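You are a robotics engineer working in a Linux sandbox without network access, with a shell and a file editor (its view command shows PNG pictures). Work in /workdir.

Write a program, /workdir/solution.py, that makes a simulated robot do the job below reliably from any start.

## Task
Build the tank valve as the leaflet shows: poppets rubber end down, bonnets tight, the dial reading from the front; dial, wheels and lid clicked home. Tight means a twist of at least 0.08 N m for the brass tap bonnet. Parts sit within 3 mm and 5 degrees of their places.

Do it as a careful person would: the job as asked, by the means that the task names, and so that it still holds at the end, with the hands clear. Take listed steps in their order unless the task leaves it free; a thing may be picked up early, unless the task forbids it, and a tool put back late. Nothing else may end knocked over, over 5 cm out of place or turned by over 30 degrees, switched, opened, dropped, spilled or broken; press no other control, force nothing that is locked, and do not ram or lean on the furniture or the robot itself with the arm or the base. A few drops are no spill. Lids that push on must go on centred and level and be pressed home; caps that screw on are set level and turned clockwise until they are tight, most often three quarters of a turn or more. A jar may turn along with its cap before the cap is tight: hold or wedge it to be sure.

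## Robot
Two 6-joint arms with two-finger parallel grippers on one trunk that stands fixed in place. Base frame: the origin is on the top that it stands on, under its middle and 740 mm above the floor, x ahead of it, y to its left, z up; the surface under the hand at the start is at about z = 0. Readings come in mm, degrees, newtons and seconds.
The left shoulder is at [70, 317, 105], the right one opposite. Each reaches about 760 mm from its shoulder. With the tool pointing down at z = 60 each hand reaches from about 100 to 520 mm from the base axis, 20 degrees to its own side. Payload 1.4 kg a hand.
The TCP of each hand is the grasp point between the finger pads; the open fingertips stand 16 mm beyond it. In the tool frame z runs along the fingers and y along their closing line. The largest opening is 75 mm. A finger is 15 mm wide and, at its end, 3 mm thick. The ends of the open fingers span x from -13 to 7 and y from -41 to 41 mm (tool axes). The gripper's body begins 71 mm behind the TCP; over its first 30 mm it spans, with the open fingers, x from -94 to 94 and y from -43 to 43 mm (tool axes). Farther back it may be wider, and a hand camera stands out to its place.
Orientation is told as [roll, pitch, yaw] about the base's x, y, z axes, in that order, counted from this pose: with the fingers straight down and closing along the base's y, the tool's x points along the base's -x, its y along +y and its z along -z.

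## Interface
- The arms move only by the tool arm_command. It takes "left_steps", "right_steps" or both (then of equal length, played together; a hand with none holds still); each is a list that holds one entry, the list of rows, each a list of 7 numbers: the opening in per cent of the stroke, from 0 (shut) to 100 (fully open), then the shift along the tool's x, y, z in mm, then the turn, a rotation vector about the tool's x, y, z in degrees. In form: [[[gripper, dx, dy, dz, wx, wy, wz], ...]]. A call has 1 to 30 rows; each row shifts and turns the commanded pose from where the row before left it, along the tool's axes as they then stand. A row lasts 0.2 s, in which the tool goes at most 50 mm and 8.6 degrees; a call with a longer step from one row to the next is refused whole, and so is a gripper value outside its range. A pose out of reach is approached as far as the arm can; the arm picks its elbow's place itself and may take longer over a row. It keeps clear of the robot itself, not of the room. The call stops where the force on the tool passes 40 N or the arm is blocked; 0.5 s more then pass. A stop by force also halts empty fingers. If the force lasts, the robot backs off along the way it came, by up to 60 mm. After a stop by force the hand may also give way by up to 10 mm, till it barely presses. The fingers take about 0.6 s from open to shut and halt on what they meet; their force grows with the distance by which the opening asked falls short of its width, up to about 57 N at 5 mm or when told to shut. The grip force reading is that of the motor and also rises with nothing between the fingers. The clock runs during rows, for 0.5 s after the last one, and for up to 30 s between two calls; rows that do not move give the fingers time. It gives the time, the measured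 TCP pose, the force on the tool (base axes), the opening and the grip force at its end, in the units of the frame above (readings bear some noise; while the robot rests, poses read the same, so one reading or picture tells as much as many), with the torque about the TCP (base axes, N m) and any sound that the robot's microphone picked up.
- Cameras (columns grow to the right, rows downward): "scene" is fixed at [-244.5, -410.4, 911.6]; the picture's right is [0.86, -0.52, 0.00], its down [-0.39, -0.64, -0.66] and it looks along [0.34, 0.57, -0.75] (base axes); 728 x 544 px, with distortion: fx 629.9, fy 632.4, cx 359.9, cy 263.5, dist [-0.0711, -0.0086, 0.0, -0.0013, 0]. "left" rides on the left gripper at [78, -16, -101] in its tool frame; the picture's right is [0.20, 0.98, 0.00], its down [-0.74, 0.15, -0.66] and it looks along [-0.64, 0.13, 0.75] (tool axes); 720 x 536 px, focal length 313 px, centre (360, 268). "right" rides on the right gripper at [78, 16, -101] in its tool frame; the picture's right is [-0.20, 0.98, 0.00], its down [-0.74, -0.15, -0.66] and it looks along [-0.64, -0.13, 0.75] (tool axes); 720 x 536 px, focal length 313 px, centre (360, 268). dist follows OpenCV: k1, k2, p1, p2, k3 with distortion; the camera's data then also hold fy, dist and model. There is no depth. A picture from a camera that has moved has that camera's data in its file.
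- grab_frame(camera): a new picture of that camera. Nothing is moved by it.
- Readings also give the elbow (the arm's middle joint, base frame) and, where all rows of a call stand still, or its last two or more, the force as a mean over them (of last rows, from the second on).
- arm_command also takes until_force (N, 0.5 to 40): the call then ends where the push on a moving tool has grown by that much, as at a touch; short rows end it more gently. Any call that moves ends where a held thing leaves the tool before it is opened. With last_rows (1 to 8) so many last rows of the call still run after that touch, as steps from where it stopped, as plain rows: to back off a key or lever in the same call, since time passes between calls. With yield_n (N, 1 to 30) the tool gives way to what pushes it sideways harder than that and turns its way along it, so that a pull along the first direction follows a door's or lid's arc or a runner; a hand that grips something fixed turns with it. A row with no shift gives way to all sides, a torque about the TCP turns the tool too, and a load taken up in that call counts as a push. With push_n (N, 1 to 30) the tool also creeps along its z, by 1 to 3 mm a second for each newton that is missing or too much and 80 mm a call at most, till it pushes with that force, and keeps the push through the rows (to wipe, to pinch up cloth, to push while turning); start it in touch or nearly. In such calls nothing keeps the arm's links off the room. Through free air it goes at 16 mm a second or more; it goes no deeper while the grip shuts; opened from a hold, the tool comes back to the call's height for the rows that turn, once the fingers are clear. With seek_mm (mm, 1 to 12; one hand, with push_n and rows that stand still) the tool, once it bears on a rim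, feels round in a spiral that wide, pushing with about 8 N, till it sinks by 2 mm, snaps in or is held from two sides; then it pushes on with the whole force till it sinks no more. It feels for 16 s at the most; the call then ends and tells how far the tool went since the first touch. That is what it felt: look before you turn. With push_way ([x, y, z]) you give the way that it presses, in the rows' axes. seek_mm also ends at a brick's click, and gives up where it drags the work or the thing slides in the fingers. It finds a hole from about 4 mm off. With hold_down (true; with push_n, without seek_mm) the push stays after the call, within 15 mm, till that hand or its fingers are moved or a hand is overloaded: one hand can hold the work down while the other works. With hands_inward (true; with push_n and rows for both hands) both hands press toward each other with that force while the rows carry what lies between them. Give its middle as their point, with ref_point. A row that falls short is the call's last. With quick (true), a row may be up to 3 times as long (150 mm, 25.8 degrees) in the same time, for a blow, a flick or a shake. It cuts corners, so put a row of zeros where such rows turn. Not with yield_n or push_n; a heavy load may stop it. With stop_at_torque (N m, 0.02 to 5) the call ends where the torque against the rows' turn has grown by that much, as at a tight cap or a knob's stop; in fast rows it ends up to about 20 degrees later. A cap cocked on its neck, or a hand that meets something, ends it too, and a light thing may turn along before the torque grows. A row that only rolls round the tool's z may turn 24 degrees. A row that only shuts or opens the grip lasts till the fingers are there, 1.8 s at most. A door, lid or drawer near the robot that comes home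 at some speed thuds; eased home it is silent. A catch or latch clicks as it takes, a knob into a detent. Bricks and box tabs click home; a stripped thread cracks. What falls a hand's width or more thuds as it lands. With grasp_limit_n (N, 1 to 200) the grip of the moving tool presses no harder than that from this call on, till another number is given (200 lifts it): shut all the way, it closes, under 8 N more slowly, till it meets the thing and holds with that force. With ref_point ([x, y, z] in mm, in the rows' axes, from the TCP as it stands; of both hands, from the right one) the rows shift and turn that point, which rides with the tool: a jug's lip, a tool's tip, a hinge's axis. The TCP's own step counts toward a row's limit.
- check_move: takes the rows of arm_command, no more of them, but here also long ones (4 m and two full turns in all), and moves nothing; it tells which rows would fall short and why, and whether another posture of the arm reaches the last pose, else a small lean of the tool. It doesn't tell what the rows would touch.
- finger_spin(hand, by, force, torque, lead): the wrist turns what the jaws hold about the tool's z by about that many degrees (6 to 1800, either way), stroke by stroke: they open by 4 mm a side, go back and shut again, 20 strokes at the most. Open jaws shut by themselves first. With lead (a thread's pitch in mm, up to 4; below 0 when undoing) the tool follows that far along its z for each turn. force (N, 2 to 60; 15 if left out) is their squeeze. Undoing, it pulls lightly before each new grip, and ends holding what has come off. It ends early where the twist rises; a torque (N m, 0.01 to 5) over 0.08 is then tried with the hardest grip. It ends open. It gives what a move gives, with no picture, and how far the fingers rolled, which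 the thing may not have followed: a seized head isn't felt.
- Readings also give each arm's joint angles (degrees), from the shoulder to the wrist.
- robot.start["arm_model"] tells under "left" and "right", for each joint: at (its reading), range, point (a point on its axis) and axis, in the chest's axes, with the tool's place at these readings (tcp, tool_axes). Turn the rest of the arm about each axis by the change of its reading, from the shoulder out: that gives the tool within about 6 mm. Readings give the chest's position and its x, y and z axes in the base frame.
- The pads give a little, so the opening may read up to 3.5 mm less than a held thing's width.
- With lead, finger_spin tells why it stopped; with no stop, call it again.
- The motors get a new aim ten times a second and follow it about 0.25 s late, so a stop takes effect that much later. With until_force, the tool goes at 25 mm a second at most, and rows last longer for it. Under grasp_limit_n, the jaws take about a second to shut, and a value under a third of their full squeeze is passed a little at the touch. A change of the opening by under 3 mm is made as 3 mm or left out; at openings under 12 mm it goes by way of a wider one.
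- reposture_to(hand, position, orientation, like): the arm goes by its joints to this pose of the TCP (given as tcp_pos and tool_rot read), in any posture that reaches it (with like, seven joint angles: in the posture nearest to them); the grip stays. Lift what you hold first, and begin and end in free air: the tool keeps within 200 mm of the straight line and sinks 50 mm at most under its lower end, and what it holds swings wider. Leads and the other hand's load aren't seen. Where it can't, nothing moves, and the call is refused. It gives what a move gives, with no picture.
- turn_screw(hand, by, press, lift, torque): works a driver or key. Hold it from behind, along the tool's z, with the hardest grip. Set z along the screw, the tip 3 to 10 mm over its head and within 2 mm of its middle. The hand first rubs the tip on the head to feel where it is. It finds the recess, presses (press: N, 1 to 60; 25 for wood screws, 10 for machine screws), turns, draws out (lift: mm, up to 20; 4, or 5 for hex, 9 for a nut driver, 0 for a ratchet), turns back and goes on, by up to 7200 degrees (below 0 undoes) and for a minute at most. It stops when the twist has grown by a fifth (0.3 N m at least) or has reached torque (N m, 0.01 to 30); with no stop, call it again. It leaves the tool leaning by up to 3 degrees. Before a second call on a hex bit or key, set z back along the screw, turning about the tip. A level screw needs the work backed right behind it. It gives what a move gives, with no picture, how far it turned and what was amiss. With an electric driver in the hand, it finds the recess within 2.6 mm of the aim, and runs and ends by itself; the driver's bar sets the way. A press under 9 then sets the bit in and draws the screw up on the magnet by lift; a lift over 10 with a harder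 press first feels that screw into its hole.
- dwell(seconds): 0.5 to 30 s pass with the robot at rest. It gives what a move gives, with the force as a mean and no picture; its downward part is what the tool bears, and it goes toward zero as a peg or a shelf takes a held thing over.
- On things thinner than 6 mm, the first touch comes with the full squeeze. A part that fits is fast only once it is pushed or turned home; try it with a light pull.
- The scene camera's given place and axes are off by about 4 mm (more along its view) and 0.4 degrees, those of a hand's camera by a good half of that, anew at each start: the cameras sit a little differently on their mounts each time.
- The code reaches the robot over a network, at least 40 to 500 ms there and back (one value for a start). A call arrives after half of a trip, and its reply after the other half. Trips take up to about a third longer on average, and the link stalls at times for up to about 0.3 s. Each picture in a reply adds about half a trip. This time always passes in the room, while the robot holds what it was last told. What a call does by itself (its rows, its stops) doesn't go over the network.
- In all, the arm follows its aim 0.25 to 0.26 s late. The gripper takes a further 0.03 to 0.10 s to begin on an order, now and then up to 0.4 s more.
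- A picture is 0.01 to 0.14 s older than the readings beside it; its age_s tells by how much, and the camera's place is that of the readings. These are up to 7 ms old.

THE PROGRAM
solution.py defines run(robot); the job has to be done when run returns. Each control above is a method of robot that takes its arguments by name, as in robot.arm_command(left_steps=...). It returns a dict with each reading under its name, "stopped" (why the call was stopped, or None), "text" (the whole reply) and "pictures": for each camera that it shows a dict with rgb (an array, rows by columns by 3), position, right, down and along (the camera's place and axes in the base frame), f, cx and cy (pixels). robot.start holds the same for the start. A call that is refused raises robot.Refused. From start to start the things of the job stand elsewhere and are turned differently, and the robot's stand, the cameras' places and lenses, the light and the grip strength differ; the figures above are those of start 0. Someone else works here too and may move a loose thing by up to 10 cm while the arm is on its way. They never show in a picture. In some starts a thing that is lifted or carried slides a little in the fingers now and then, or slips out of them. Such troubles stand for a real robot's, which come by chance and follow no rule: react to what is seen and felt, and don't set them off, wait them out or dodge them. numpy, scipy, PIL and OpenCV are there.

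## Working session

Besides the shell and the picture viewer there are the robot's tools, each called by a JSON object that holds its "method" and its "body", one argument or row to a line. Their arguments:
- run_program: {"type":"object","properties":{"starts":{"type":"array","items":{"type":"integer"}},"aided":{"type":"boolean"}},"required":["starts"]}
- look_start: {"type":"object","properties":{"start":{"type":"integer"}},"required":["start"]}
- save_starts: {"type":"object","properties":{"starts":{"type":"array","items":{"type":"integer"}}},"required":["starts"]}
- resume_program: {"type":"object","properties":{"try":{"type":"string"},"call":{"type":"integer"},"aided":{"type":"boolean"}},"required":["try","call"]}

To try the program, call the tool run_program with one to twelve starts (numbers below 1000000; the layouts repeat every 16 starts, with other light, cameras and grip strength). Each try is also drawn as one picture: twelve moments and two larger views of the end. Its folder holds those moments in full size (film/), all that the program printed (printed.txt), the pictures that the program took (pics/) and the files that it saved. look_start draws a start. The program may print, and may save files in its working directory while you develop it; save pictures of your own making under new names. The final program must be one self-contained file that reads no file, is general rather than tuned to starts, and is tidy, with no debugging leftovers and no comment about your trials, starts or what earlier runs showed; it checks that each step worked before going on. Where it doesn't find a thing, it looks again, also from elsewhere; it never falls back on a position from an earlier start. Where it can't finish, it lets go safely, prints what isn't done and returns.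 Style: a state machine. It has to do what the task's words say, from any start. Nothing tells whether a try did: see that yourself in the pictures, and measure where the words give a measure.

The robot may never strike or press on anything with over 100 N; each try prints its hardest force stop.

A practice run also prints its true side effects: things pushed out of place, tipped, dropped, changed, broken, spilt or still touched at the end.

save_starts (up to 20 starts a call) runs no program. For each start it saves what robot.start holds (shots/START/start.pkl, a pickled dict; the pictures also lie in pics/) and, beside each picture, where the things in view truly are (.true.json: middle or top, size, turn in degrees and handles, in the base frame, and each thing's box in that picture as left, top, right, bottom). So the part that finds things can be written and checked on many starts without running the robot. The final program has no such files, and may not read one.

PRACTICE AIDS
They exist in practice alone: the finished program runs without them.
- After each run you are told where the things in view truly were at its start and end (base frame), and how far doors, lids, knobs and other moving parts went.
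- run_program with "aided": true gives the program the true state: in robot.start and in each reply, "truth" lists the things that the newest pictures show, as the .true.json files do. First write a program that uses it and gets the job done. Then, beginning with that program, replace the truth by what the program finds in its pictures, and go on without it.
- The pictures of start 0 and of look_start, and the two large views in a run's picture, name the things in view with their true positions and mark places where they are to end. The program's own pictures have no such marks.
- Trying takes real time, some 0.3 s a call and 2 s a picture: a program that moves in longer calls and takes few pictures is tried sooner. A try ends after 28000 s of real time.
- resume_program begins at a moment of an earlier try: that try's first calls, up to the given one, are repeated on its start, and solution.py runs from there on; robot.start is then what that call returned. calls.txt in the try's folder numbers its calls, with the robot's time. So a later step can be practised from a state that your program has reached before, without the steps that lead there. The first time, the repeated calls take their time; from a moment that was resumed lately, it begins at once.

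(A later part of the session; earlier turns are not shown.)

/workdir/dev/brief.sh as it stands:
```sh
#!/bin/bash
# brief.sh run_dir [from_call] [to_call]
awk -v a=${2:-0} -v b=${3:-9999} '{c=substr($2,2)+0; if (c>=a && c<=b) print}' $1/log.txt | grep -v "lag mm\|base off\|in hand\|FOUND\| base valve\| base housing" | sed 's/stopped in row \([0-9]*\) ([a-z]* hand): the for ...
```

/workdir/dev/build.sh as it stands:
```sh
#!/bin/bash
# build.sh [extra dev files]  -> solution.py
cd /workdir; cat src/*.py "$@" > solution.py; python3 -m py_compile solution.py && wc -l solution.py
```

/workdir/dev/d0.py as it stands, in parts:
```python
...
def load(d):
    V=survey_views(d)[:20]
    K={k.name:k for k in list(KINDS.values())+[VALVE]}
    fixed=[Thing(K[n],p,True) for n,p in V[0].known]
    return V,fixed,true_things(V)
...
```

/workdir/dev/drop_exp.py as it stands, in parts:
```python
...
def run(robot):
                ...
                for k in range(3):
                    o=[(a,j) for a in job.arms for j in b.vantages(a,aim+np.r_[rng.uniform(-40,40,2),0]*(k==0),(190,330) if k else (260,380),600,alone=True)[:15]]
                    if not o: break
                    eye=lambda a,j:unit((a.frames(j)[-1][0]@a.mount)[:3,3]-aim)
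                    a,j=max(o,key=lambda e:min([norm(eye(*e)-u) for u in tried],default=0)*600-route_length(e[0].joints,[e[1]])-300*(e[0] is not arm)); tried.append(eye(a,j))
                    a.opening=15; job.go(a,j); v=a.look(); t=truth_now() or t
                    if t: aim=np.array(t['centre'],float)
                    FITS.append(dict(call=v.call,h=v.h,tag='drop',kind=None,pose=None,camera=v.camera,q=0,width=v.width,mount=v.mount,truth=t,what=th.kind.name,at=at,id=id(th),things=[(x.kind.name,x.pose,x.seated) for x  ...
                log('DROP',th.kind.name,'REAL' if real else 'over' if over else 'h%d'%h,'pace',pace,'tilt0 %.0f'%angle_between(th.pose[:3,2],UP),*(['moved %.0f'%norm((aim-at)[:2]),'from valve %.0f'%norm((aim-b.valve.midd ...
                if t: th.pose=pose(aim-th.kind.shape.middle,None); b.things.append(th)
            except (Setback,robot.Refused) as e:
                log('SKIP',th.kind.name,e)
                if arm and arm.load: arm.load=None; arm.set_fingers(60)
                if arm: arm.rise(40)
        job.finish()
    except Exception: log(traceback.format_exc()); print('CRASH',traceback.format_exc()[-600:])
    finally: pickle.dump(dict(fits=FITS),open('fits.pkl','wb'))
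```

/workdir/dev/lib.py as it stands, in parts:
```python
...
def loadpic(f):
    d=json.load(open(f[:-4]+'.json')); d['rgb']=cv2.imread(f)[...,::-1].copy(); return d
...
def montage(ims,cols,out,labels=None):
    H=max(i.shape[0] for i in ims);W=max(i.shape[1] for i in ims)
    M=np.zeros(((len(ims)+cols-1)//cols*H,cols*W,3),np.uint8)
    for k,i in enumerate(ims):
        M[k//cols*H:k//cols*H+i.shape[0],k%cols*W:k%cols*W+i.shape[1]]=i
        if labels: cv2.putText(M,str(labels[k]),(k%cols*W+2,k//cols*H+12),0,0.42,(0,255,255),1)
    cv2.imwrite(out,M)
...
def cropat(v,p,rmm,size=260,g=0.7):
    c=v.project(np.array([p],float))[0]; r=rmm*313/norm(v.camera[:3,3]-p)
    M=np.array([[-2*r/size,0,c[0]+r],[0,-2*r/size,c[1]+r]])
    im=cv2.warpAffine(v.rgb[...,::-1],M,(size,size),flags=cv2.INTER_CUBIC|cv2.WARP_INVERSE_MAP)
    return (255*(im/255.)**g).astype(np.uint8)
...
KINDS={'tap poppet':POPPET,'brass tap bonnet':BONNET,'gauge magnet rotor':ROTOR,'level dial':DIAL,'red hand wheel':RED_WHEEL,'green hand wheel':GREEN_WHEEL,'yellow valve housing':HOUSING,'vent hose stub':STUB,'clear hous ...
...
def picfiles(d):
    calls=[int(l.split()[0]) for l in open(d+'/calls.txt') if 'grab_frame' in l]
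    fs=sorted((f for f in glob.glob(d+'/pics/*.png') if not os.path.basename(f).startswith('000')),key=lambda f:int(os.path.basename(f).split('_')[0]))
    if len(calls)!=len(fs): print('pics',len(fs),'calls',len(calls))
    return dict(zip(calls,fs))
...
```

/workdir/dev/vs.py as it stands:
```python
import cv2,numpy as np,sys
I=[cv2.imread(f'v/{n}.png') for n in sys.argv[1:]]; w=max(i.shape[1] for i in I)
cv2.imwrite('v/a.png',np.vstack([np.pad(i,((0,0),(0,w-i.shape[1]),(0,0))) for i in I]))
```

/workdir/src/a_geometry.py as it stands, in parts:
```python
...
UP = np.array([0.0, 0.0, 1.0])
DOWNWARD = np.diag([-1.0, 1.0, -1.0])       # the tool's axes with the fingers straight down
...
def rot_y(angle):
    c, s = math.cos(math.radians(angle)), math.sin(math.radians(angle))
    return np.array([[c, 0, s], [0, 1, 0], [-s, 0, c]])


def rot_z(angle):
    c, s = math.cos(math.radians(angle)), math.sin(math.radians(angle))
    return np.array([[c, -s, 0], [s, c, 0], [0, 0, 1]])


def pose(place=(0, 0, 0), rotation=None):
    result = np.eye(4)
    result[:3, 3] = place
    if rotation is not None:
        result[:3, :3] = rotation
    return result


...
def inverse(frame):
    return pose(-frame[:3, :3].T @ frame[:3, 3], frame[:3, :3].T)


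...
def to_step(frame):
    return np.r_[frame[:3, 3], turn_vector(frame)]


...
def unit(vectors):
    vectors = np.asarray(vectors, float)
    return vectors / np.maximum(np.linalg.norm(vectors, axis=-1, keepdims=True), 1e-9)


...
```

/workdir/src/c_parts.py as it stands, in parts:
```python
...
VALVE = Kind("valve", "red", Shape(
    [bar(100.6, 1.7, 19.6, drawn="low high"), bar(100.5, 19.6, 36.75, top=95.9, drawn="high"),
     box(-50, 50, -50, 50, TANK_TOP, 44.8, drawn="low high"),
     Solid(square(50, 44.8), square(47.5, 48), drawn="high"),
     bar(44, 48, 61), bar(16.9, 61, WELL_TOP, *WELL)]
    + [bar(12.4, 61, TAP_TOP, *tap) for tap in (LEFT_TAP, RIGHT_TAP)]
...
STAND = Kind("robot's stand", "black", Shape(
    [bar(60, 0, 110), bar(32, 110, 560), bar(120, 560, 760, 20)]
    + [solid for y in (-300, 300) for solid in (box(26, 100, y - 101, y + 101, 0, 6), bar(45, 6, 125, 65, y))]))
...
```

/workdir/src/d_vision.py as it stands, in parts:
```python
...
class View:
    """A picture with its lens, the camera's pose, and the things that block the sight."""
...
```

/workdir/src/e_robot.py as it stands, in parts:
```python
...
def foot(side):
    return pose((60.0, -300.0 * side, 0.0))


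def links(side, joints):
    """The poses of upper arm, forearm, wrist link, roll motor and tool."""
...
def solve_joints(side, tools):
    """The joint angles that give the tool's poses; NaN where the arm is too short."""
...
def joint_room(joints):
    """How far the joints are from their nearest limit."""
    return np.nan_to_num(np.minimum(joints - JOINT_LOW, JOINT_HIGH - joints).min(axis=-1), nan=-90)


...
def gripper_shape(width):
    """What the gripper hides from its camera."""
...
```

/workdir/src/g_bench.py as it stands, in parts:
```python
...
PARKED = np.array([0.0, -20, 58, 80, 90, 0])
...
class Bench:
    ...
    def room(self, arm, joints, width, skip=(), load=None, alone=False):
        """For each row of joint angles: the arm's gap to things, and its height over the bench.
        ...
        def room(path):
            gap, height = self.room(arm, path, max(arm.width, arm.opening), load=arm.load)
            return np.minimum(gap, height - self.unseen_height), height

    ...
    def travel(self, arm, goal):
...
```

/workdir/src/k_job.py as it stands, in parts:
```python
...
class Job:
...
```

```bash
cd /workdir && for d in runs/016_*; do grep -E "DROP|SKIP" $d/log.txt | sed "s/^ *[0-9]* /${d: -3} /"; done | sed 's/  */ /g; s/ DROP//; s/pace /p/; s/from valve/v/; s/moved /m/' | sort -k3,3 -k4,5 | cut -c1-110
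```

```text
114 c48 SKIP bonnet no drop place
115 c174 SKIP bonnet no drop place
120 c85 SKIP bonnet no drop place
121 c66 SKIP bonnet no drop place
123 c139 SKIP bonnet no drop place
121 c70 SKIP bonnet not confirmed
119 c150 SKIP bonnet the fingers did not close on the bonnet
115 c85 SKIP dial no drop place
119 c163 SKIP dial no drop place
117 c152 SKIP green wheel the fingers did not close on the green wheel
125 c98 SKIP green wheel not confirmed
114 c96 SKIP hose stub no drop place
125 c194 SKIP hose stub no drop place
114 c215 SKIP housing no drop place
121 c221 SKIP housing no drop place
125 c206 SKIP lid no drop place
114 c143 SKIP poppet no drop place
119 c85 SKIP poppet no drop place
121 c120 SKIP poppet no drop place
125 c144 SKIP rotor no drop place
115 c88 SKIP rotor not confirmed
120 c39 SKIP rotor not confirmed
117 c173 bonnet REAL p15 tilt0 1 m26 v 322 z 16.0 tilt 0
119 c203 bonnet h110 p15 tilt0 90 m48 v 242 z 11.0 tilt 90
123 c216 bonnet h110 p15 tilt0 1 m41 v 186 z 16.0 tilt 0
114 c115 bonnet h110 p30 tilt0 0 m91 v 370 z 16.0 tilt 0
117 c192 bonnet h55 p15 tilt0 91 m54 v 457 z 11.0 tilt 90
120 c106 bonnet h55 p15 tilt0 1 m3 v 182 z 11.0 tilt 90
125 c164 bonnet h55 p15 tilt0 91 m39 v 367 z 11.0 tilt 90
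115 c55 bonnet h55 p30 tilt0 91 m89 v 169 z 11.0 tilt 90
125 c183 bonnet over p15 tilt0 0 m81 v 115 z 16.0 tilt 0
114 c68 dial h110 p15 tilt0 2 m29 v 171 z 8.0 tilt 0
121 c156 dial h110 p15 tilt0 1 m36 v 333 z 8.0 tilt 0
123 c93 dial h110 p30 tilt0 1 m86 v 385 z 8.0 tilt 0
125 c133 dial h55 p30 tilt0 1 m85 v 288 z 8.0 tilt 0
117 c72 dial over p15 tilt0 1 m50 v 78 z 50.0 tilt 19
120 c202 dial over p15 tilt0 0 m148 v 175 z 8.0 tilt 180
114 c165 green wheel h110 p30 tilt0 0 m91 v 291 z 8.0 tilt 0
115 c144 green wheel h110 p15 tilt0 0 m50 v 382 z 8.0 tilt 0
119 c103 green wheel h110 p30 tilt0 0 m81 v 374 z 8.0 tilt 0
120 c75 green wheel h110 p30 tilt0 0 m91 v 311 z 8.0 tilt 0
121 c110 green wheel h110 p15 tilt0 0 m34 v 169 z 8.0 tilt 0
123 c129 green wheel over p15 tilt0 0 m98 v 145 z 8.0 tilt 180
125 c76 hose stub h110 p30 tilt0 0 m98 v 288 z 17.0 tilt 168
114 c205 hose stub h55 p15 tilt0 0 m51 v 170 z 19.0 tilt 0
115 c107 hose stub h55 p15 tilt0 0 m57 v 346 z 16.0 tilt 90
117 c89 hose stub h55 p30 tilt0 0 m176 v 136 z 16.0 tilt 90
119 c123 hose stub h55 p30 tilt0 1 m70 v 208 z 19.0 tilt 0
119 c74 hose stub h55 p15 tilt0 1 m74 v 205 z 17.0 tilt 90
120 c124 hose stub h55 p15 tilt0 1 m45 v 288 z 19.0 tilt 0
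120 c142 hose stub h55 p15 tilt0 0 m40 v 326 z 19.0 tilt 0
123 c158 hose stub h55 p15 tilt0 0 m45 v 307 z 16.0 tilt 90
123 c178 hose stub h55 p30 tilt0 2 m75 v 173 z 19.0 tilt 0
115 c163 hose stub over p15 tilt0 0 m68 v 142 z 17.0 tilt 90
117 c145 hose stub over p15 tilt0 1 m61 v 12 z 93.0 tilt 0
121 c55 hose stub over p30 tilt0 0 m249 v 282 z 17.0 tilt 90
121 c92 hose stub over p30 tilt0 0 m125 v 139 z 18.0 tilt 82
125 c225 housing h55 p15 tilt0 0 m106 v 269 z 38.0 tilt 0
123 c234 housing h55 p30 tilt0 0 m84 v 312 z 38.0 tilt 0
121 c209 lid h55 p30 tilt0 0 m93 v 432 z 14.0 tilt 0
114 c132 poppet h110 p30 tilt0 0 m81 v 211 z 6.0 tilt 90
115 c125 poppet h110 p30 tilt0 0 m77 v 316 z 6.0 tilt 90
120 c58 poppet h110 p30 tilt0 0 m93 v 354 z 6.0 tilt 90
115 c193 poppet h55 p15 tilt0 0 m24 v 279 z 6.0 tilt 90
117 c109 poppet h55 p15 tilt0 1 m40 v 395 z 6.0 tilt 90
121 c173 poppet h55 p15 tilt0 0 m61 v 368 z 6.0 tilt 90
123 c57 poppet h55 p15 tilt0 0 m52 v 183 z 6.0 tilt 90
117 c55 poppet h55 p30 tilt0 0 m58 v 201 z 6.0 tilt 90
120 c162 poppet h55 p30 tilt0 0 m71 v 172 z 6.0 tilt 90
125 c57 poppet over p15 tilt0 0 m47 v 74 z 54.0 tilt 0
119 c185 poppet over p30 tilt0 0 m136 v 225 z 6.0 tilt 90
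123 c75 poppet over p30 tilt0 0 m119 v 141 z 6.0 tilt 90
125 c116 poppet over p30 tilt0 0 m95 v 66 z 46.0 tilt 90
114 c184 red wheel h110 p15 tilt0 1 m66 v 146 z 8.0 tilt 180
115 c74 red wheel h110 p30 tilt0 1 m113 v 275 z 8.0 tilt 180
119 c56 red wheel h110 p30 tilt0 0 m84 v 336 z 8.0 tilt 0
123 c197 red wheel h110 p30 tilt0 0 m95 v 374 z 8.0 tilt 0
117 c127 red wheel h55 p30 tilt0 0 m89 v 252 z 8.0 tilt 0
125 c95 red wheel h55 p15 tilt0 0 m60 v 174 z 8.0 tilt 180
120 c182 red wheel over p30 tilt0 0 m275 v 251 z 8.0 tilt 180
121 c191 red wheel over p30 tilt0 0 m83 v 109 z 13.0 tilt 44
114 c85 rotor h110 p15 tilt0 1 m8 v 366 z 10.0 tilt 90
123 c110 rotor h110 p30 tilt0 1 m63 v 268 z 10.0 tilt 0
117 c213 rotor h55 p15 tilt0 1 m93 v 319 z 10.0 tilt 180
121 c138 rotor h55 p15 tilt0 1 m45 v 457 z 10.0 tilt 180
119 c141 rotor over p30 tilt0 1 m87 v 69 z 50.0 tilt 0
```

```bash
cd /workdir && W=200 dev/brief.sh runs/016_start119 144 151; echo; W=200 dev/brief.sh runs/016_start117 147 153; grep -B1 "not confirmed" runs/016_start1{21,15}/log.txt | cut -c1-200
```

```text
 169 c144 confirm bonnet True at [139. 181.6 16.7] tilt 0 yaw -86 doubt 1.0 scores [0.76, 0.75, 0.75, 0.75]
 169 c144 GRASP
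 169 c145 arm l 2 t309 tcp [134.2, 173.7, 51.6] F [-0.5, -0.1, 0.3] w 43.9
 170 c146 arm l 5 u12 t311 tcp [133.9, 175.3, 39.8] F [0.1, -0.1, -0.2] w 43.9 left hand out of reach, approached as far as the arm can: row 4 (row 4: the arm would meet the robot's body; short by 3.0
 170 c147 arm l 1 t312 tcp [133.9, 175.3, 39.7] F [-0.1, 0.2, 0.8] w 43.9 left hand out of reach, approached as far as the arm can: row 1 (row 1: the arm would meet the robot's body; short by 12.0 mm 
 170 c148 arm l 1 t313 tcp [133.9, 175.3, 39.7] F [-0.1, -0.4, 1.0] w 43.9 left hand out of reach, approached as far as the arm can: row 1 (row 1: the arm would meet the robot's body; short by 11.0 mm
 171 c149 arm l 1 t314 tcp [133.9, 175.3, 39.7] F [-0.4, -0.1, -0.1] w 43.9 left hand out of reach, approached as far as the arm can: row 1 (row 1: the arm would meet the robot's body; short by 11.0 m
 172 c150 arm l 3 {'grasp_limit_n': 30.0} t316 tcp [134.0, 174.5, 39.2] F [0.7, 0.2, 0.0] w 8.9
 172 c150 SKIP bonnet the fingers did not close on the bonnet
 173 c151 arm l 6 t318 tcp [135.7, 176.0, 78.4] F [-0.7, 0.0, -0.7] w 8.9
 173 c151 APPROACH

 188 c147 arm l 18 t329 tcp [462.2, 60.9, 74.2] F [1.5, -1.4, -0.3] w 54.9
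 189 c148 confirm green wheel True at [467. 63. 7.9] tilt 0 yaw 114 doubt 1.0 scores [0.67, 0.67, 0.67, 0.67]
 189 c148 GRASP
 189 c149 arm l 2 t330 tcp [463.0, 62.7, 49.6] F [0.6, 0.7, 0.7] w 54.9
 190 c150 arm l 5 u12 t332 tcp [462.7, 63.3, 23.3] F [-1.8, 0.0, -0.3] w 54.9
 190 c151 arm l 1 t333 tcp [464.3, 61.9, 24.6] F [-1.8, 0.5, 0.0] w 54.9
 191 c152 arm l 3 {'grasp_limit_n': 30.0} t336 tcp [464.0, 62.3, 24.5] F [-0.3, 0.4, 0.2] w 0.0
 191 c152 SKIP green wheel the fingers did not close on the green wheel
 192 c153 arm l 5 t338 tcp [464.9, 62.1, 62.9] F [2.0, -0.5, -0.4] w 0.0
 192 c153 APPROACH
runs/016_start121/log.txt- 100 c70     confirm bonnet False at [145.  234.   16.2] tilt 0 yaw -63 doubt 2.0 scores [0.03]
runs/016_start121/log.txt: 100 c70  SKIP bonnet not confirmed
--
runs/016_start115/log.txt- 129 c88     confirm rotor False at [414.    0.   10.1] tilt 0 yaw -63 doubt 2.0 scores [0.1]
runs/016_start115/log.txt: 129 c88  SKIP rotor not confirmed
```

```bash
cd /workdir && cat > dev/dr.py <<'E'
"""drop dataset"""
from lib import *
K={k.name:k for k in list(KINDS.values())+[VALVE,STAND]}
def drops(pat='/workdir/runs/016_*'):
    out=[]
    for d in sorted(glob.glob(pat)):
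        P=picfiles(d); G={}
        for x in pickle.load(open(d+'/fits.pkl','rb'))['fits']:
            if x['tag']=='drop': x['file']=P[x['call']]; x['run']=d[-3:]; G.setdefault(x['id'],[]).append(x)
        out+=[g for g in G.values() if g[-1]['truth']]
    return out
def dview(x):
    v=View(loadpic(x['file'])); v.camera=x['camera']; v.hand=[(gripper_shape(round(x['width'])),inverse(x['mount']),1.5)]; v.joints=np.zeros(6); v.call=x['call']; return v
if __name__=='__main__':
    ims=[];labs=[]
    for g in drops():
        t=g[-1]['truth']; w=g[0]['what']
        if eval(sys.argv[1]):
            for x in g: ims.append(cropat(dview(x),np.array(t['centre'],float),K[w].shape.radius+12,size=125,g=.8)); labs.append(f"{x['run']}/{x['call']}")
    montage(ims,12,sys.argv[2] if len(sys.argv)>2 else 'v/a.png',labs)
E
OMP_NUM_THREADS=1 python3 dev/dr.py "w=='poppet'" v/b.png; OMP_NUM_THREADS=1 python3 dev/dr.py "w!='poppet' and (t['tilt']>10 and w!='bonnet' or t['centre'][2]>40)" v/c.png; python3 dev/vs.py b c
```

```text
(no output)
```

View /workdir/v/a.png

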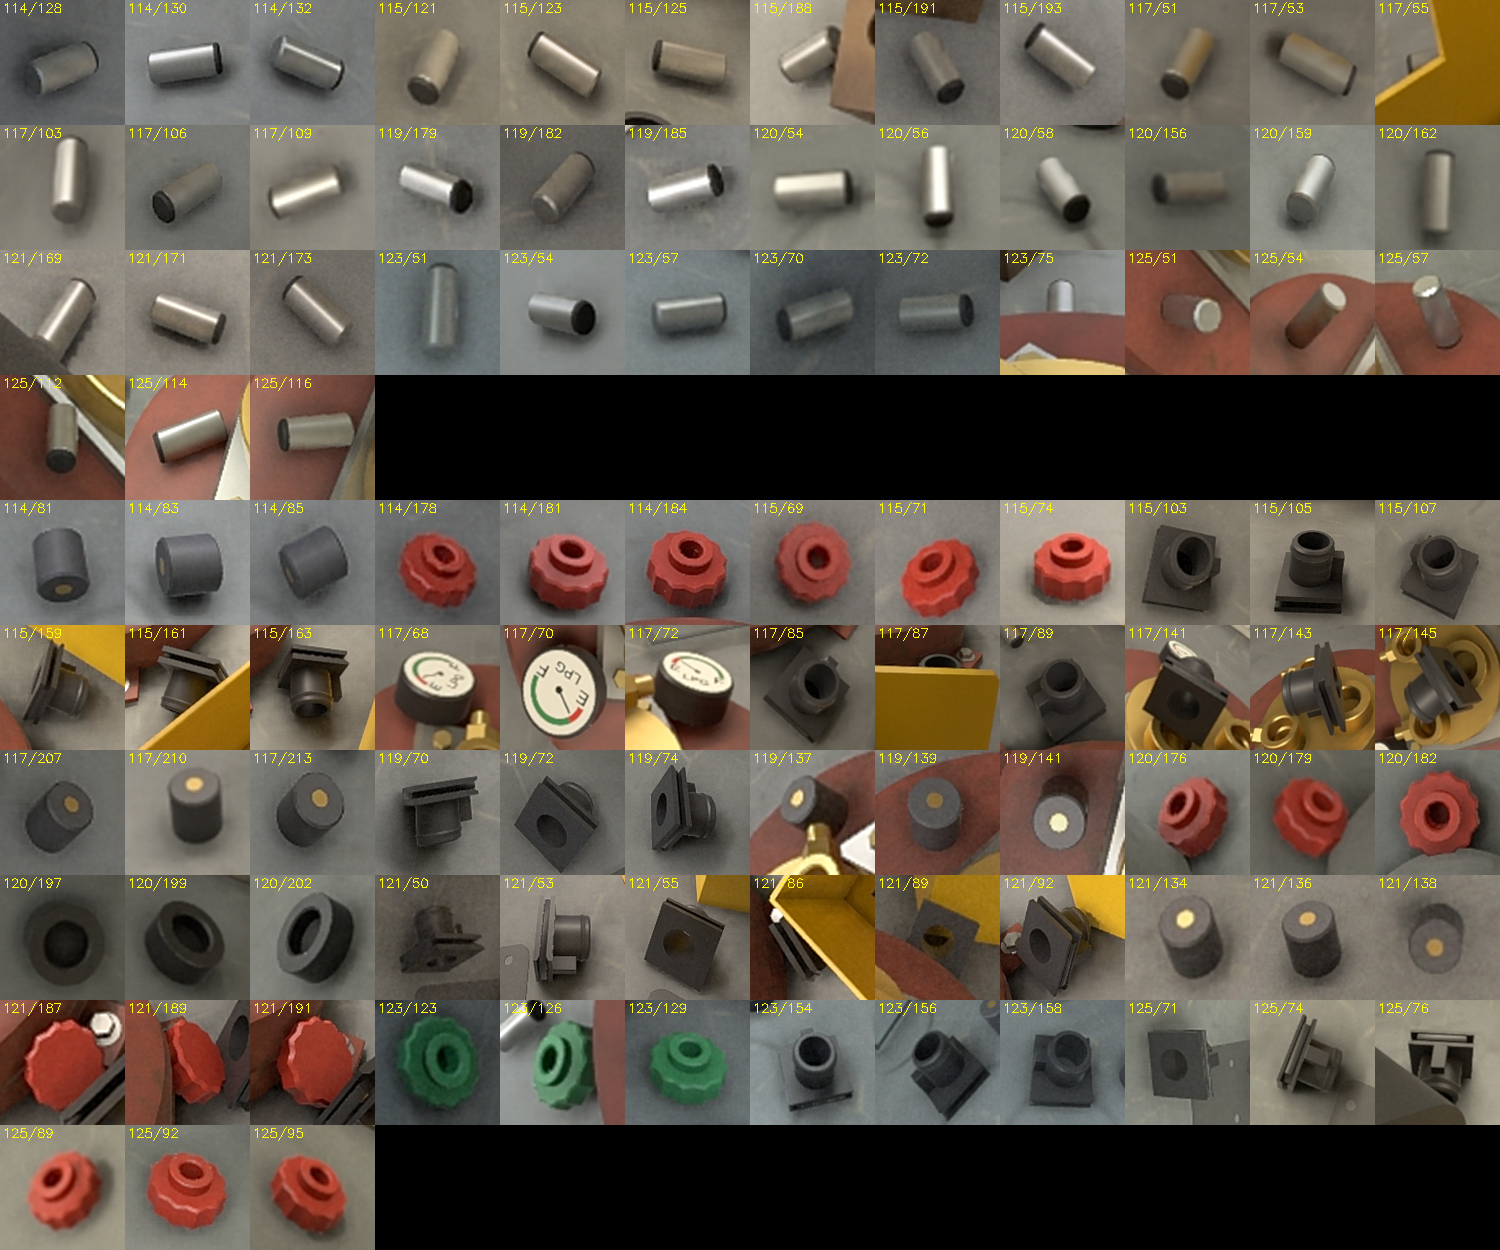

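```bash
cd /workdir && cat > dev/self_exp.py <<'E'

# ---- dev only: where the robot's own guard refuses ----
def run(robot):
    job=Job(robot); b=job.bench; rng=np.random.default_rng(int(robot.start['pictures']['scene']['rgb'].sum())%100000); out=[]
    for a in job.arms: a.opening=45; b.travel(a,PARKED)
    arm=job.arms[rng.integers(2)]
    while len(out)<260:
        near=rng.random()<0.7
        c=foot(arm.side)[:3,3] if near else np.zeros(3); r=rng.uniform(90,220); an=rng.uniform(-110,110)
        p=c+rot_z(an)@(r,0,0)+UP*rng.uniform(15,90)
        T=pose(p,rot_z(rng.uniform(0,360))@rot_y(rng.uniform(-50,40))@DOWNWARD)
        J=solve_joints(arm.side,T)[0]
        if joint_room(J)<3: continue
        g,h=b.room(arm,J[None],45)
        if g[0]<-5 or h[0]<1: continue
        mid=J.copy(); mid[1:4]=PARKED[1:4]; far=solve_joints(arm.side,pose(p+unit((p-foot(arm.side)[:3,3])*(1,1,0))*(60 if near else -60)+UP*50,T[:3,:3]))[0]
        if joint_room(far)<3: continue
        way=np.vstack([np.linspace(arm.joints,mid,5)[1:],np.linspace(mid,far,7)[1:],np.linspace(far,J,5)[1:]])
        R=list(links(arm.side,way)[-1]); rows=[[60]+to_step(inverse(p0)@q).round(3).tolist() for p0,q in zip([arm.reading]+R,R)]
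        try: t=robot.check_move(**{arm.name+'_steps':[rows]})['text']
        except robot.Refused as e: t='REFUSED '+str(e)
        out.append((arm.side,J,way,t))
    pickle.dump(out,open('self.pkl','wb'))
E
dev/build.sh dev/trace.py dev/self_exp.py
```

```text
2223 solution.py
```

{"method": "run_program", "body": {
  "starts": [8,9],
  "aided": true
}}

```text
start 8: the program ran to its end; ended at 38 s after 262 calls; force stops 0; side effects: none; picture: runs/017_start8/film.png
truly, at the start (base frame, mm): tap poppet middle [304.0, 209.0, 24.0], turned -58.0 degrees; gauge magnet rotor middle [447.0, 79.0, 10.0], turned -122.0 degrees; yellow valve housing middle [422.0, -243.0, 38.0], turned 71.0 degrees; vent hose stub middle [294.0, -362.0, 19.0], turned -177.0 degrees; vent hose stub middle [158.0, -210.0, 19.0], turned -14.0 degrees; red hand wheel middle [160.0, 91.0, 8.0], turned 33.0 degrees; brass tap bonnet middle [172.0, 406.0, 11.0], turned -15.0 degrees; green hand wheel middle [463.0, 196.0, 8.0], turned 21.0 degrees; level dial middle [382.0, 410.0, 8.0], turned 67.0 degrees; clear housing lid middle [519.0, 334.0, 14.0], turned 18.0 degrees; small drilled block middle [315.0, 192.0, 11.0], turned -58.0 degrees; tank valve leaflet middle [662.0, -111.0, 133.0], turned -92.0 degrees
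truly, at the end (base frame, mm): tap poppet middle [304.0, 209.0, 24.0], turned -58.0 degrees; tap poppet middle [239.0, 108.0, 14.0], turned -70.0 degrees; gauge magnet rotor middle [447.0, 79.0, 10.0], turned -122.0 degrees; yellow valve housing middle [422.0, -243.0, 38.0], turned 71.0 degrees; vent hose stub middle [294.0, -362.0, 19.0], turned -177.0 degrees; vent hose stub middle [158.0, -210.0, 19.0], turned -14.0 degrees; brass tap bonnet middle [180.0, 203.0, 16.0], turned -97.0 degrees; red hand wheel middle [160.0, 91.0, 8.0], turned 33.0 degrees; brass tap bonnet middle [172.0, 406.0, 11.0], turned -15.0 degrees; green hand wheel middle [463.0, 196.0, 8.0], turned 21.0 degrees; level dial middle [382.0, 410.0, 8.0], turned 67.0 degrees; clear housing lid middle [519.0, 334.0, 14.0], turned 18.0 degrees; small drilled block middle [315.0, 192.0, 11.0], turned -58.0 degrees

start 9: the program ran to its end; ended at 116 s after 262 calls; force stops 0; side effects: none; picture: runs/017_start9/film.png
truly, at the start (base frame, mm): tap poppet middle [371.0, 178.0, 24.0], turned -65.0 degrees; tap poppet middle [171.0, 82.0, 14.0], turned 175.0 degrees; gauge magnet rotor middle [318.0, 450.0, 10.0], turned 118.0 degrees; yellow valve housing middle [259.0, -244.0, 38.0], turned -160.0 degrees; vent hose stub middle [386.0, -262.0, 19.0], turned 85.0 degrees; vent hose stub middle [421.0, -388.0, 19.0], turned 95.0 degrees; brass tap bonnet middle [145.0, 234.0, 16.0], turned -63.0 degrees; red hand wheel middle [137.0, 1.0, 8.0], turned -103.0 degrees; brass tap bonnet middle [236.0, 252.0, 11.0], turned 120.0 degrees; green hand wheel middle [462.0, 39.0, 8.0], turned -87.0 degrees; level dial middle [331.0, 318.0, 8.0], turned -119.0 degrees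; clear housing lid middle [532.0, 373.0, 14.0], turned 88.0 degrees; small drilled block middle [379.0, 160.0, 11.0], turned -65.0 degrees; tank valve leaflet middle [633.0, -27.0, 133.0], turned -98.0 degrees
truly, at the end (base frame, mm): tap poppet middle [371.0, 178.0, 24.0], turned -65.0 degrees; tap poppet middle [171.0, 82.0, 14.0], turned 175.0 degrees; gauge magnet rotor middle [318.0, 450.0, 10.0], turned 118.0 degrees; yellow valve housing middle [259.0, -244.0, 38.0], turned -160.0 degrees; vent hose stub middle [386.0, -262.0, 19.0], turned 85.0 degrees; vent hose stub middle [421.0, -388.0, 19.0], turned 95.0 degrees; brass tap bonnet middle [145.0, 234.0, 16.0], turned -63.0 degrees; red hand wheel middle [137.0, 1.0, 8.0], turned -103.0 degrees; brass tap bonnet middle [236.0, 252.0, 11.0], turned 120.0 degrees; green hand wheel middle [462.0, 39.0, 8.0], turned -87.0 degrees; level dial middle [331.0, 318.0, 8.0], turned -119.0 degrees; clear housing lid middle [532.0, 373.0, 14.0], turned 88.0 degrees
```

```bash
cd /workdir && wc -l src/*.py dev/*.py && cat dev/build.sh && cat src/a_geometry.py src/b_shapes.py
```

```text
   123 src/a_geometry.py
   148 src/b_shapes.py
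   206 src/c_parts.py
   184 src/d_vision.py
   136 src/e_robot.py
   210 src/f_arm.py
   203 src/g_bench.py
   153 src/h_find.py
   187 src/h_spot.py
   152 src/i_plan.py
    52 src/j_search.py
   339 src/k_job.py
    16 dev/aided.py
    29 dev/ba0.py
    26 dev/ba1.py
    15 dev/ba2.py
    20 dev/ba3.py
    12 dev/ba4.py
    24 dev/ba5.py
    20 dev/ba6.py
    13 dev/c1.py
    23 dev/c2.py
    12 dev/c3.py
     5 dev/c4.py
    26 dev/d0.py
    38 dev/d1.py
    15 dev/d2.py
    18 dev/d3.py
     8 dev/d4.py
    12 dev/d5.py
    27 dev/d6.py
    18 dev/d7.py
    16 dev/d8.py
    20 dev/dr.py
    65 dev/drop_exp.py
    21 dev/e1.py
    40 dev/e2.py
    29 dev/e3.py
    23 dev/e4.py
    30 dev/e5.py
    34 dev/e6.py
     6 dev/ed.py
    41 dev/err1.py
    54 dev/err2.py
    31 dev/err3.py
    11 dev/err4.py
    16 dev/exp1.py
     7 dev/f1.py
    23 dev/f2.py
    35 dev/f3.py
    26 dev/g1.py
    52 dev/job0.py
     8 dev/k1.py
    18 dev/kin0.py
     8 dev/l1.py
     7 dev/l2.py
    13 dev/lag0.py
     7 dev/lag1.py
    17 dev/lag2.py
     7 dev/lay.py
    71 dev/lib.py
     9 dev/mklay.py
    21 dev/mont.py
    66 dev/p1.py
    27 dev/p2.py
    14 dev/pv.py
     7 dev/r1.py
     8 dev/s1.py
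    23 dev/self_exp.py
    39 dev/shapefit.py
    20 dev/show.py
    12 dev/sv.py
    18 dev/t1.py
   107 dev/trace.py
    17 dev/vis0.py
     3 dev/vs.py
    12 dev/w1.py
    42 dev/x_core.py
    48 dev/x_kin.py
    90 dev/xl.py
    10 dev/z1.py
     9 dev/z2.py
  3808 total
#!/bin/bash
# build.sh [extra dev files]  -> solution.py
cd /workdir; cat src/*.py "$@" > solution.py; python3 -m py_compile solution.py && wc -l solution.py
import enum
import functools
import itertools
import math
from dataclasses import dataclass, field

import cv2
import numpy as np
from scipy.optimize import least_squares
from scipy.spatial import ConvexHull
from scipy.spatial.transform import Rotation

# --------------------------------------------------------------------------------------
# Frames. Lengths are in mm and angles in degrees; a pose is a 4 x 4 matrix.
# --------------------------------------------------------------------------------------

UP = np.array([0.0, 0.0, 1.0])
DOWNWARD = np.diag([-1.0, 1.0, -1.0])       # the tool's axes with the fingers straight down
FINGERTIP = 16.0                            # how far the fingers reach beyond the TCP


def turn(vector):
    """The rotation matrix of a rotation vector."""
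    return cv2.Rodrigues(np.radians(np.asarray(vector, float)))[0]


def turn_vector(matrix):
    return Rotation.from_matrix(matrix[:3, :3]).as_rotvec(degrees=True)


def rot_x(angle):
    c, s = math.cos(math.radians(angle)), math.sin(math.radians(angle))
    return np.array([[1, 0, 0], [0, c, -s], [0, s, c]])


def rot_y(angle):
    c, s = math.cos(math.radians(angle)), math.sin(math.radians(angle))
    return np.array([[c, 0, s], [0, 1, 0], [-s, 0, c]])


def rot_z(angle):
    c, s = math.cos(math.radians(angle)), math.sin(math.radians(angle))
    return np.array([[c, -s, 0], [s, c, 0], [0, 0, 1]])


def pose(place=(0, 0, 0), rotation=None):
    result = np.eye(4)
    result[:3, 3] = place
    if rotation is not None:
        result[:3, :3] = rotation
    return result


def flat(x, y, z=0.0, yaw=0.0):
    """An upright pose."""
    return pose((x, y, z), rot_z(yaw))


def inverse(frame):
    return pose(-frame[:3, :3].T @ frame[:3, 3], frame[:3, :3].T)


def carry(frame, points):
    return np.asarray(points, float) @ frame[:3, :3].T + frame[:3, 3]


def from_step(step):
    """The pose of a shift and a rotation vector (six numbers)."""
    return pose(step[:3], turn(step[3:]))


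def to_step(frame):
    return np.r_[frame[:3, 3], turn_vector(frame)]


def slack_about(frame, spreads):
    """The covariance of a step, given its six spreads along and about the axes of a frame."""
    rotation = frame[:3, :3]
    lever = np.radians(np.cross(frame[:3, 3], rotation.T).T)
    spread = np.block([[rotation, lever], [np.zeros((3, 3)), rotation]]) * spreads
    return spread @ spread.T


def shifted(frame, shift):
    moved = np.array(frame, float)
    moved[..., :3, 3] += shift
    return moved


def raised(frame, height):
    return shifted(frame, UP * height)


def heading(vector):
    return math.degrees(math.atan2(vector[1], vector[0]))


def yaw_of(frame):
    return heading(frame[:3, 0])


def wrap(angle, period=360.0):
    return (angle + period / 2) % period - period / 2


def norm(vector):
    return float(np.linalg.norm(vector))


def unit(vectors):
    vectors = np.asarray(vectors, float)
    return vectors / np.maximum(np.linalg.norm(vectors, axis=-1, keepdims=True), 1e-9)


def angle_between(a, b):
    return math.degrees(math.acos(float(np.clip(unit(a) @ unit(b), -1, 1))))


def apart(a, b):
    """The horizontal distance between two poses."""
    return norm(a[:2, 3] - b[:2, 3])


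# --------------------------------------------------------------------------------------
# Shapes: convex solids, and the edges of them that a camera sees.
# --------------------------------------------------------------------------------------

def ring(radius, z, x=0.0, y=0.0, corners=32, phase=0.0):
    angles = np.radians(phase) + np.arange(corners) * 2 * np.pi / corners
    return np.c_[x + radius * np.cos(angles), y + radius * np.sin(angles), np.full(corners, z)]


def circle(radius, z, x=0.0, y=0.0):
    return ring(radius, z, x, y, corners=96)


def fluted(radius, z, depth, phase=0.0):
    """The outline of a knob with twelve points."""
    inward = depth * np.abs(np.sin(np.arange(72) * np.pi / 6))
    return ring(1.0, 0.0, corners=72, phase=phase) * (radius - inward)[:, None] + UP * z


def rectangle(x0, x1, y0, y1, z):
    return np.array([(x0, y0, z), (x1, y0, z), (x1, y1, z), (x0, y1, z)], float)


def square(half, z):
    return rectangle(-half, half, -half, half, z)


def closed(loop):
    return np.vstack([loop, loop[:1]])


class Solid:
    """The convex body between two rings of points; smooth ones are round.

    drawn names the edges that show in pictures. paint is given where it is not the part's main one.
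    """

    def __init__(self, low, high, smooth=False, drawn="low high sides", paint=None):
        self.low, self.high, self.smooth, self.drawn, self.paint = low, high, smooth, drawn, paint
        self.corners = np.vstack([low, high])
        self.outward = np.cross(np.roll(low, -1, 0) - np.roll(low, 1, 0), high - low)
        faces = ConvexHull(self.corners).equations
        self.faces = faces[np.unique(faces.round(3) + 0.0, axis=0, return_index=True)[1]]

    def moved(self, frame):
        return Solid(carry(frame, self.low), carry(frame, self.high), self.smooth, self.drawn, self.paint)

    def lines(self):
        """The edges that are the same from every side."""
        found = []
        for name, loop in (("low", self.low), ("high", self.high)):
            if name in self.drawn:
                found.append(closed(loop))
        if "sides" in self.drawn and not self.smooth:
            found += [np.array(pair) for pair in zip(self.low, self.high)]
        return found

    def contours(self, eye):
        """The two lines along which a round side turns away from the eye."""
        if not self.smooth or "sides" not in self.drawn:
            return []
        facing = np.sum(self.outward * (eye - self.low), axis=1)
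        found = []
        for i in np.flatnonzero(facing * np.roll(facing, -1) < 0):
            j = (i + 1) % len(facing)
            share = facing[i] / (facing[i] - facing[j])
            found.append(np.array([loop[i] + share * (loop[j] - loop[i])
                                   for loop in (self.low, self.high)]))
        return found

    def crossing(self, points, eye, grow):
        """At what share of the way from each point to the eye it leaves this solid; 0 if it misses it."""
        sides = self.faces[:, :3] @ eye + self.faces[:, 3] - grow
        faces = (self.faces - (0, 0, 0, grow)) / (np.abs(sides[:, None]) + 1e-9)
        heights = faces[:, :3] @ points.T + faces[:, 3:]
        enter, leave = heights[sides <= 0].max(axis=0, initial=0), -heights[sides > 0].max(axis=0, initial=-1e9)
        return np.where(enter < leave, leave / (1 + np.abs(leave)), 0)

    def distance(self, points):
        """A lower bound of the points' distances; below zero inside."""
        return (self.faces[:, :3] @ points.T + self.faces[:, 3:]).max(axis=0)


def bar(radius, z0, z1, x=0.0, y=0.0, top=None, **looks):
    corners = 72 if radius > 30 else 40
    return Solid(ring(radius, z0, x, y, corners), ring(top or radius, z1, x, y, corners), True, **looks)


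def box(x0, x1, y0, y1, z0, z1, drawn="low high sides", paint=None):
    return Solid(rectangle(x0, x1, y0, y1, z0), rectangle(x0, x1, y0, y1, z1), False, drawn, paint)


def dots_along(lines, gap):
    """Points about a gap apart on the polylines, and the lines' directions there."""
    points, directions = [np.zeros((0, 3))], [np.zeros((0, 3))]
    for line in lines:
        legs = np.diff(line, axis=0)
        ends = np.r_[0, np.cumsum(np.linalg.norm(legs, axis=1))]
        count = max(1, round(ends[-1] / gap))
        at = (np.arange(count) + 0.5) * ends[-1] / count
        leg = np.clip(np.searchsorted(ends, at) - 1, 0, len(legs) - 1)
        directions.append(unit(legs[leg]))
        points.append(line[leg] + directions[-1] * (at - ends[leg])[:, None])
    return np.vstack(points), np.vstack(directions)


class Shape:
    """Solids, with further lines on their faces (bores, chamfers, rims)."""

    def __init__(self, solids, lines=()):
        self.solids = list(solids)
        self.lines = list(lines) + [line for solid in self.solids for line in solid.lines()]
        self.corners = np.vstack([solid.corners for solid in self.solids])
        self.size = np.ptp(self.corners, axis=0)
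        self.middle = self.corners.min(axis=0) + self.size / 2
        self.radius = float(np.linalg.norm(self.corners - self.middle, axis=1).max())

    def hides(self, points, eye, grow=-0.15):
        """Which points have the shape between them and the eye."""
        sights, middle = unit(points - eye), self.middle - eye
        passing = np.linalg.norm(middle - sights * np.maximum(sights @ middle, 0)[:, None], axis=1)
        left = passing < self.radius + 2 * max(grow, 0)
        hidden = np.zeros(len(points), bool)
        for solid in self.solids:
            if solid.paint != "clear" and left.any():
                hidden[left] = solid.crossing(points[left], eye, grow) > 0
                left &= ~hidden
        return hidden

    @functools.lru_cache(maxsize=None)
    def dots(self, gap):
        return dots_along(self.lines, gap)

    def edges(self, eye, gap):
        """Points on the edges that can be seen from the eye, and the edges' directions."""
        contours = [line for solid in self.solids for line in solid.contours(eye)]
        gap = 1.1 ** round(math.log(gap, 1.1))
        points, directions = map(np.vstack, zip(self.dots(gap), dots_along(contours, gap)))
        seen = ~self.hides(points + 0.3 * unit(eye - points), eye)
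        return points[seen], directions[seen]

    def box_distance(self, points):
        return np.linalg.norm(np.maximum(np.abs(points - self.middle) - self.size / 2, 0), axis=1)

    def distance(self, points):
        return np.min([solid.distance(points) for solid in self.solids], axis=0)
```

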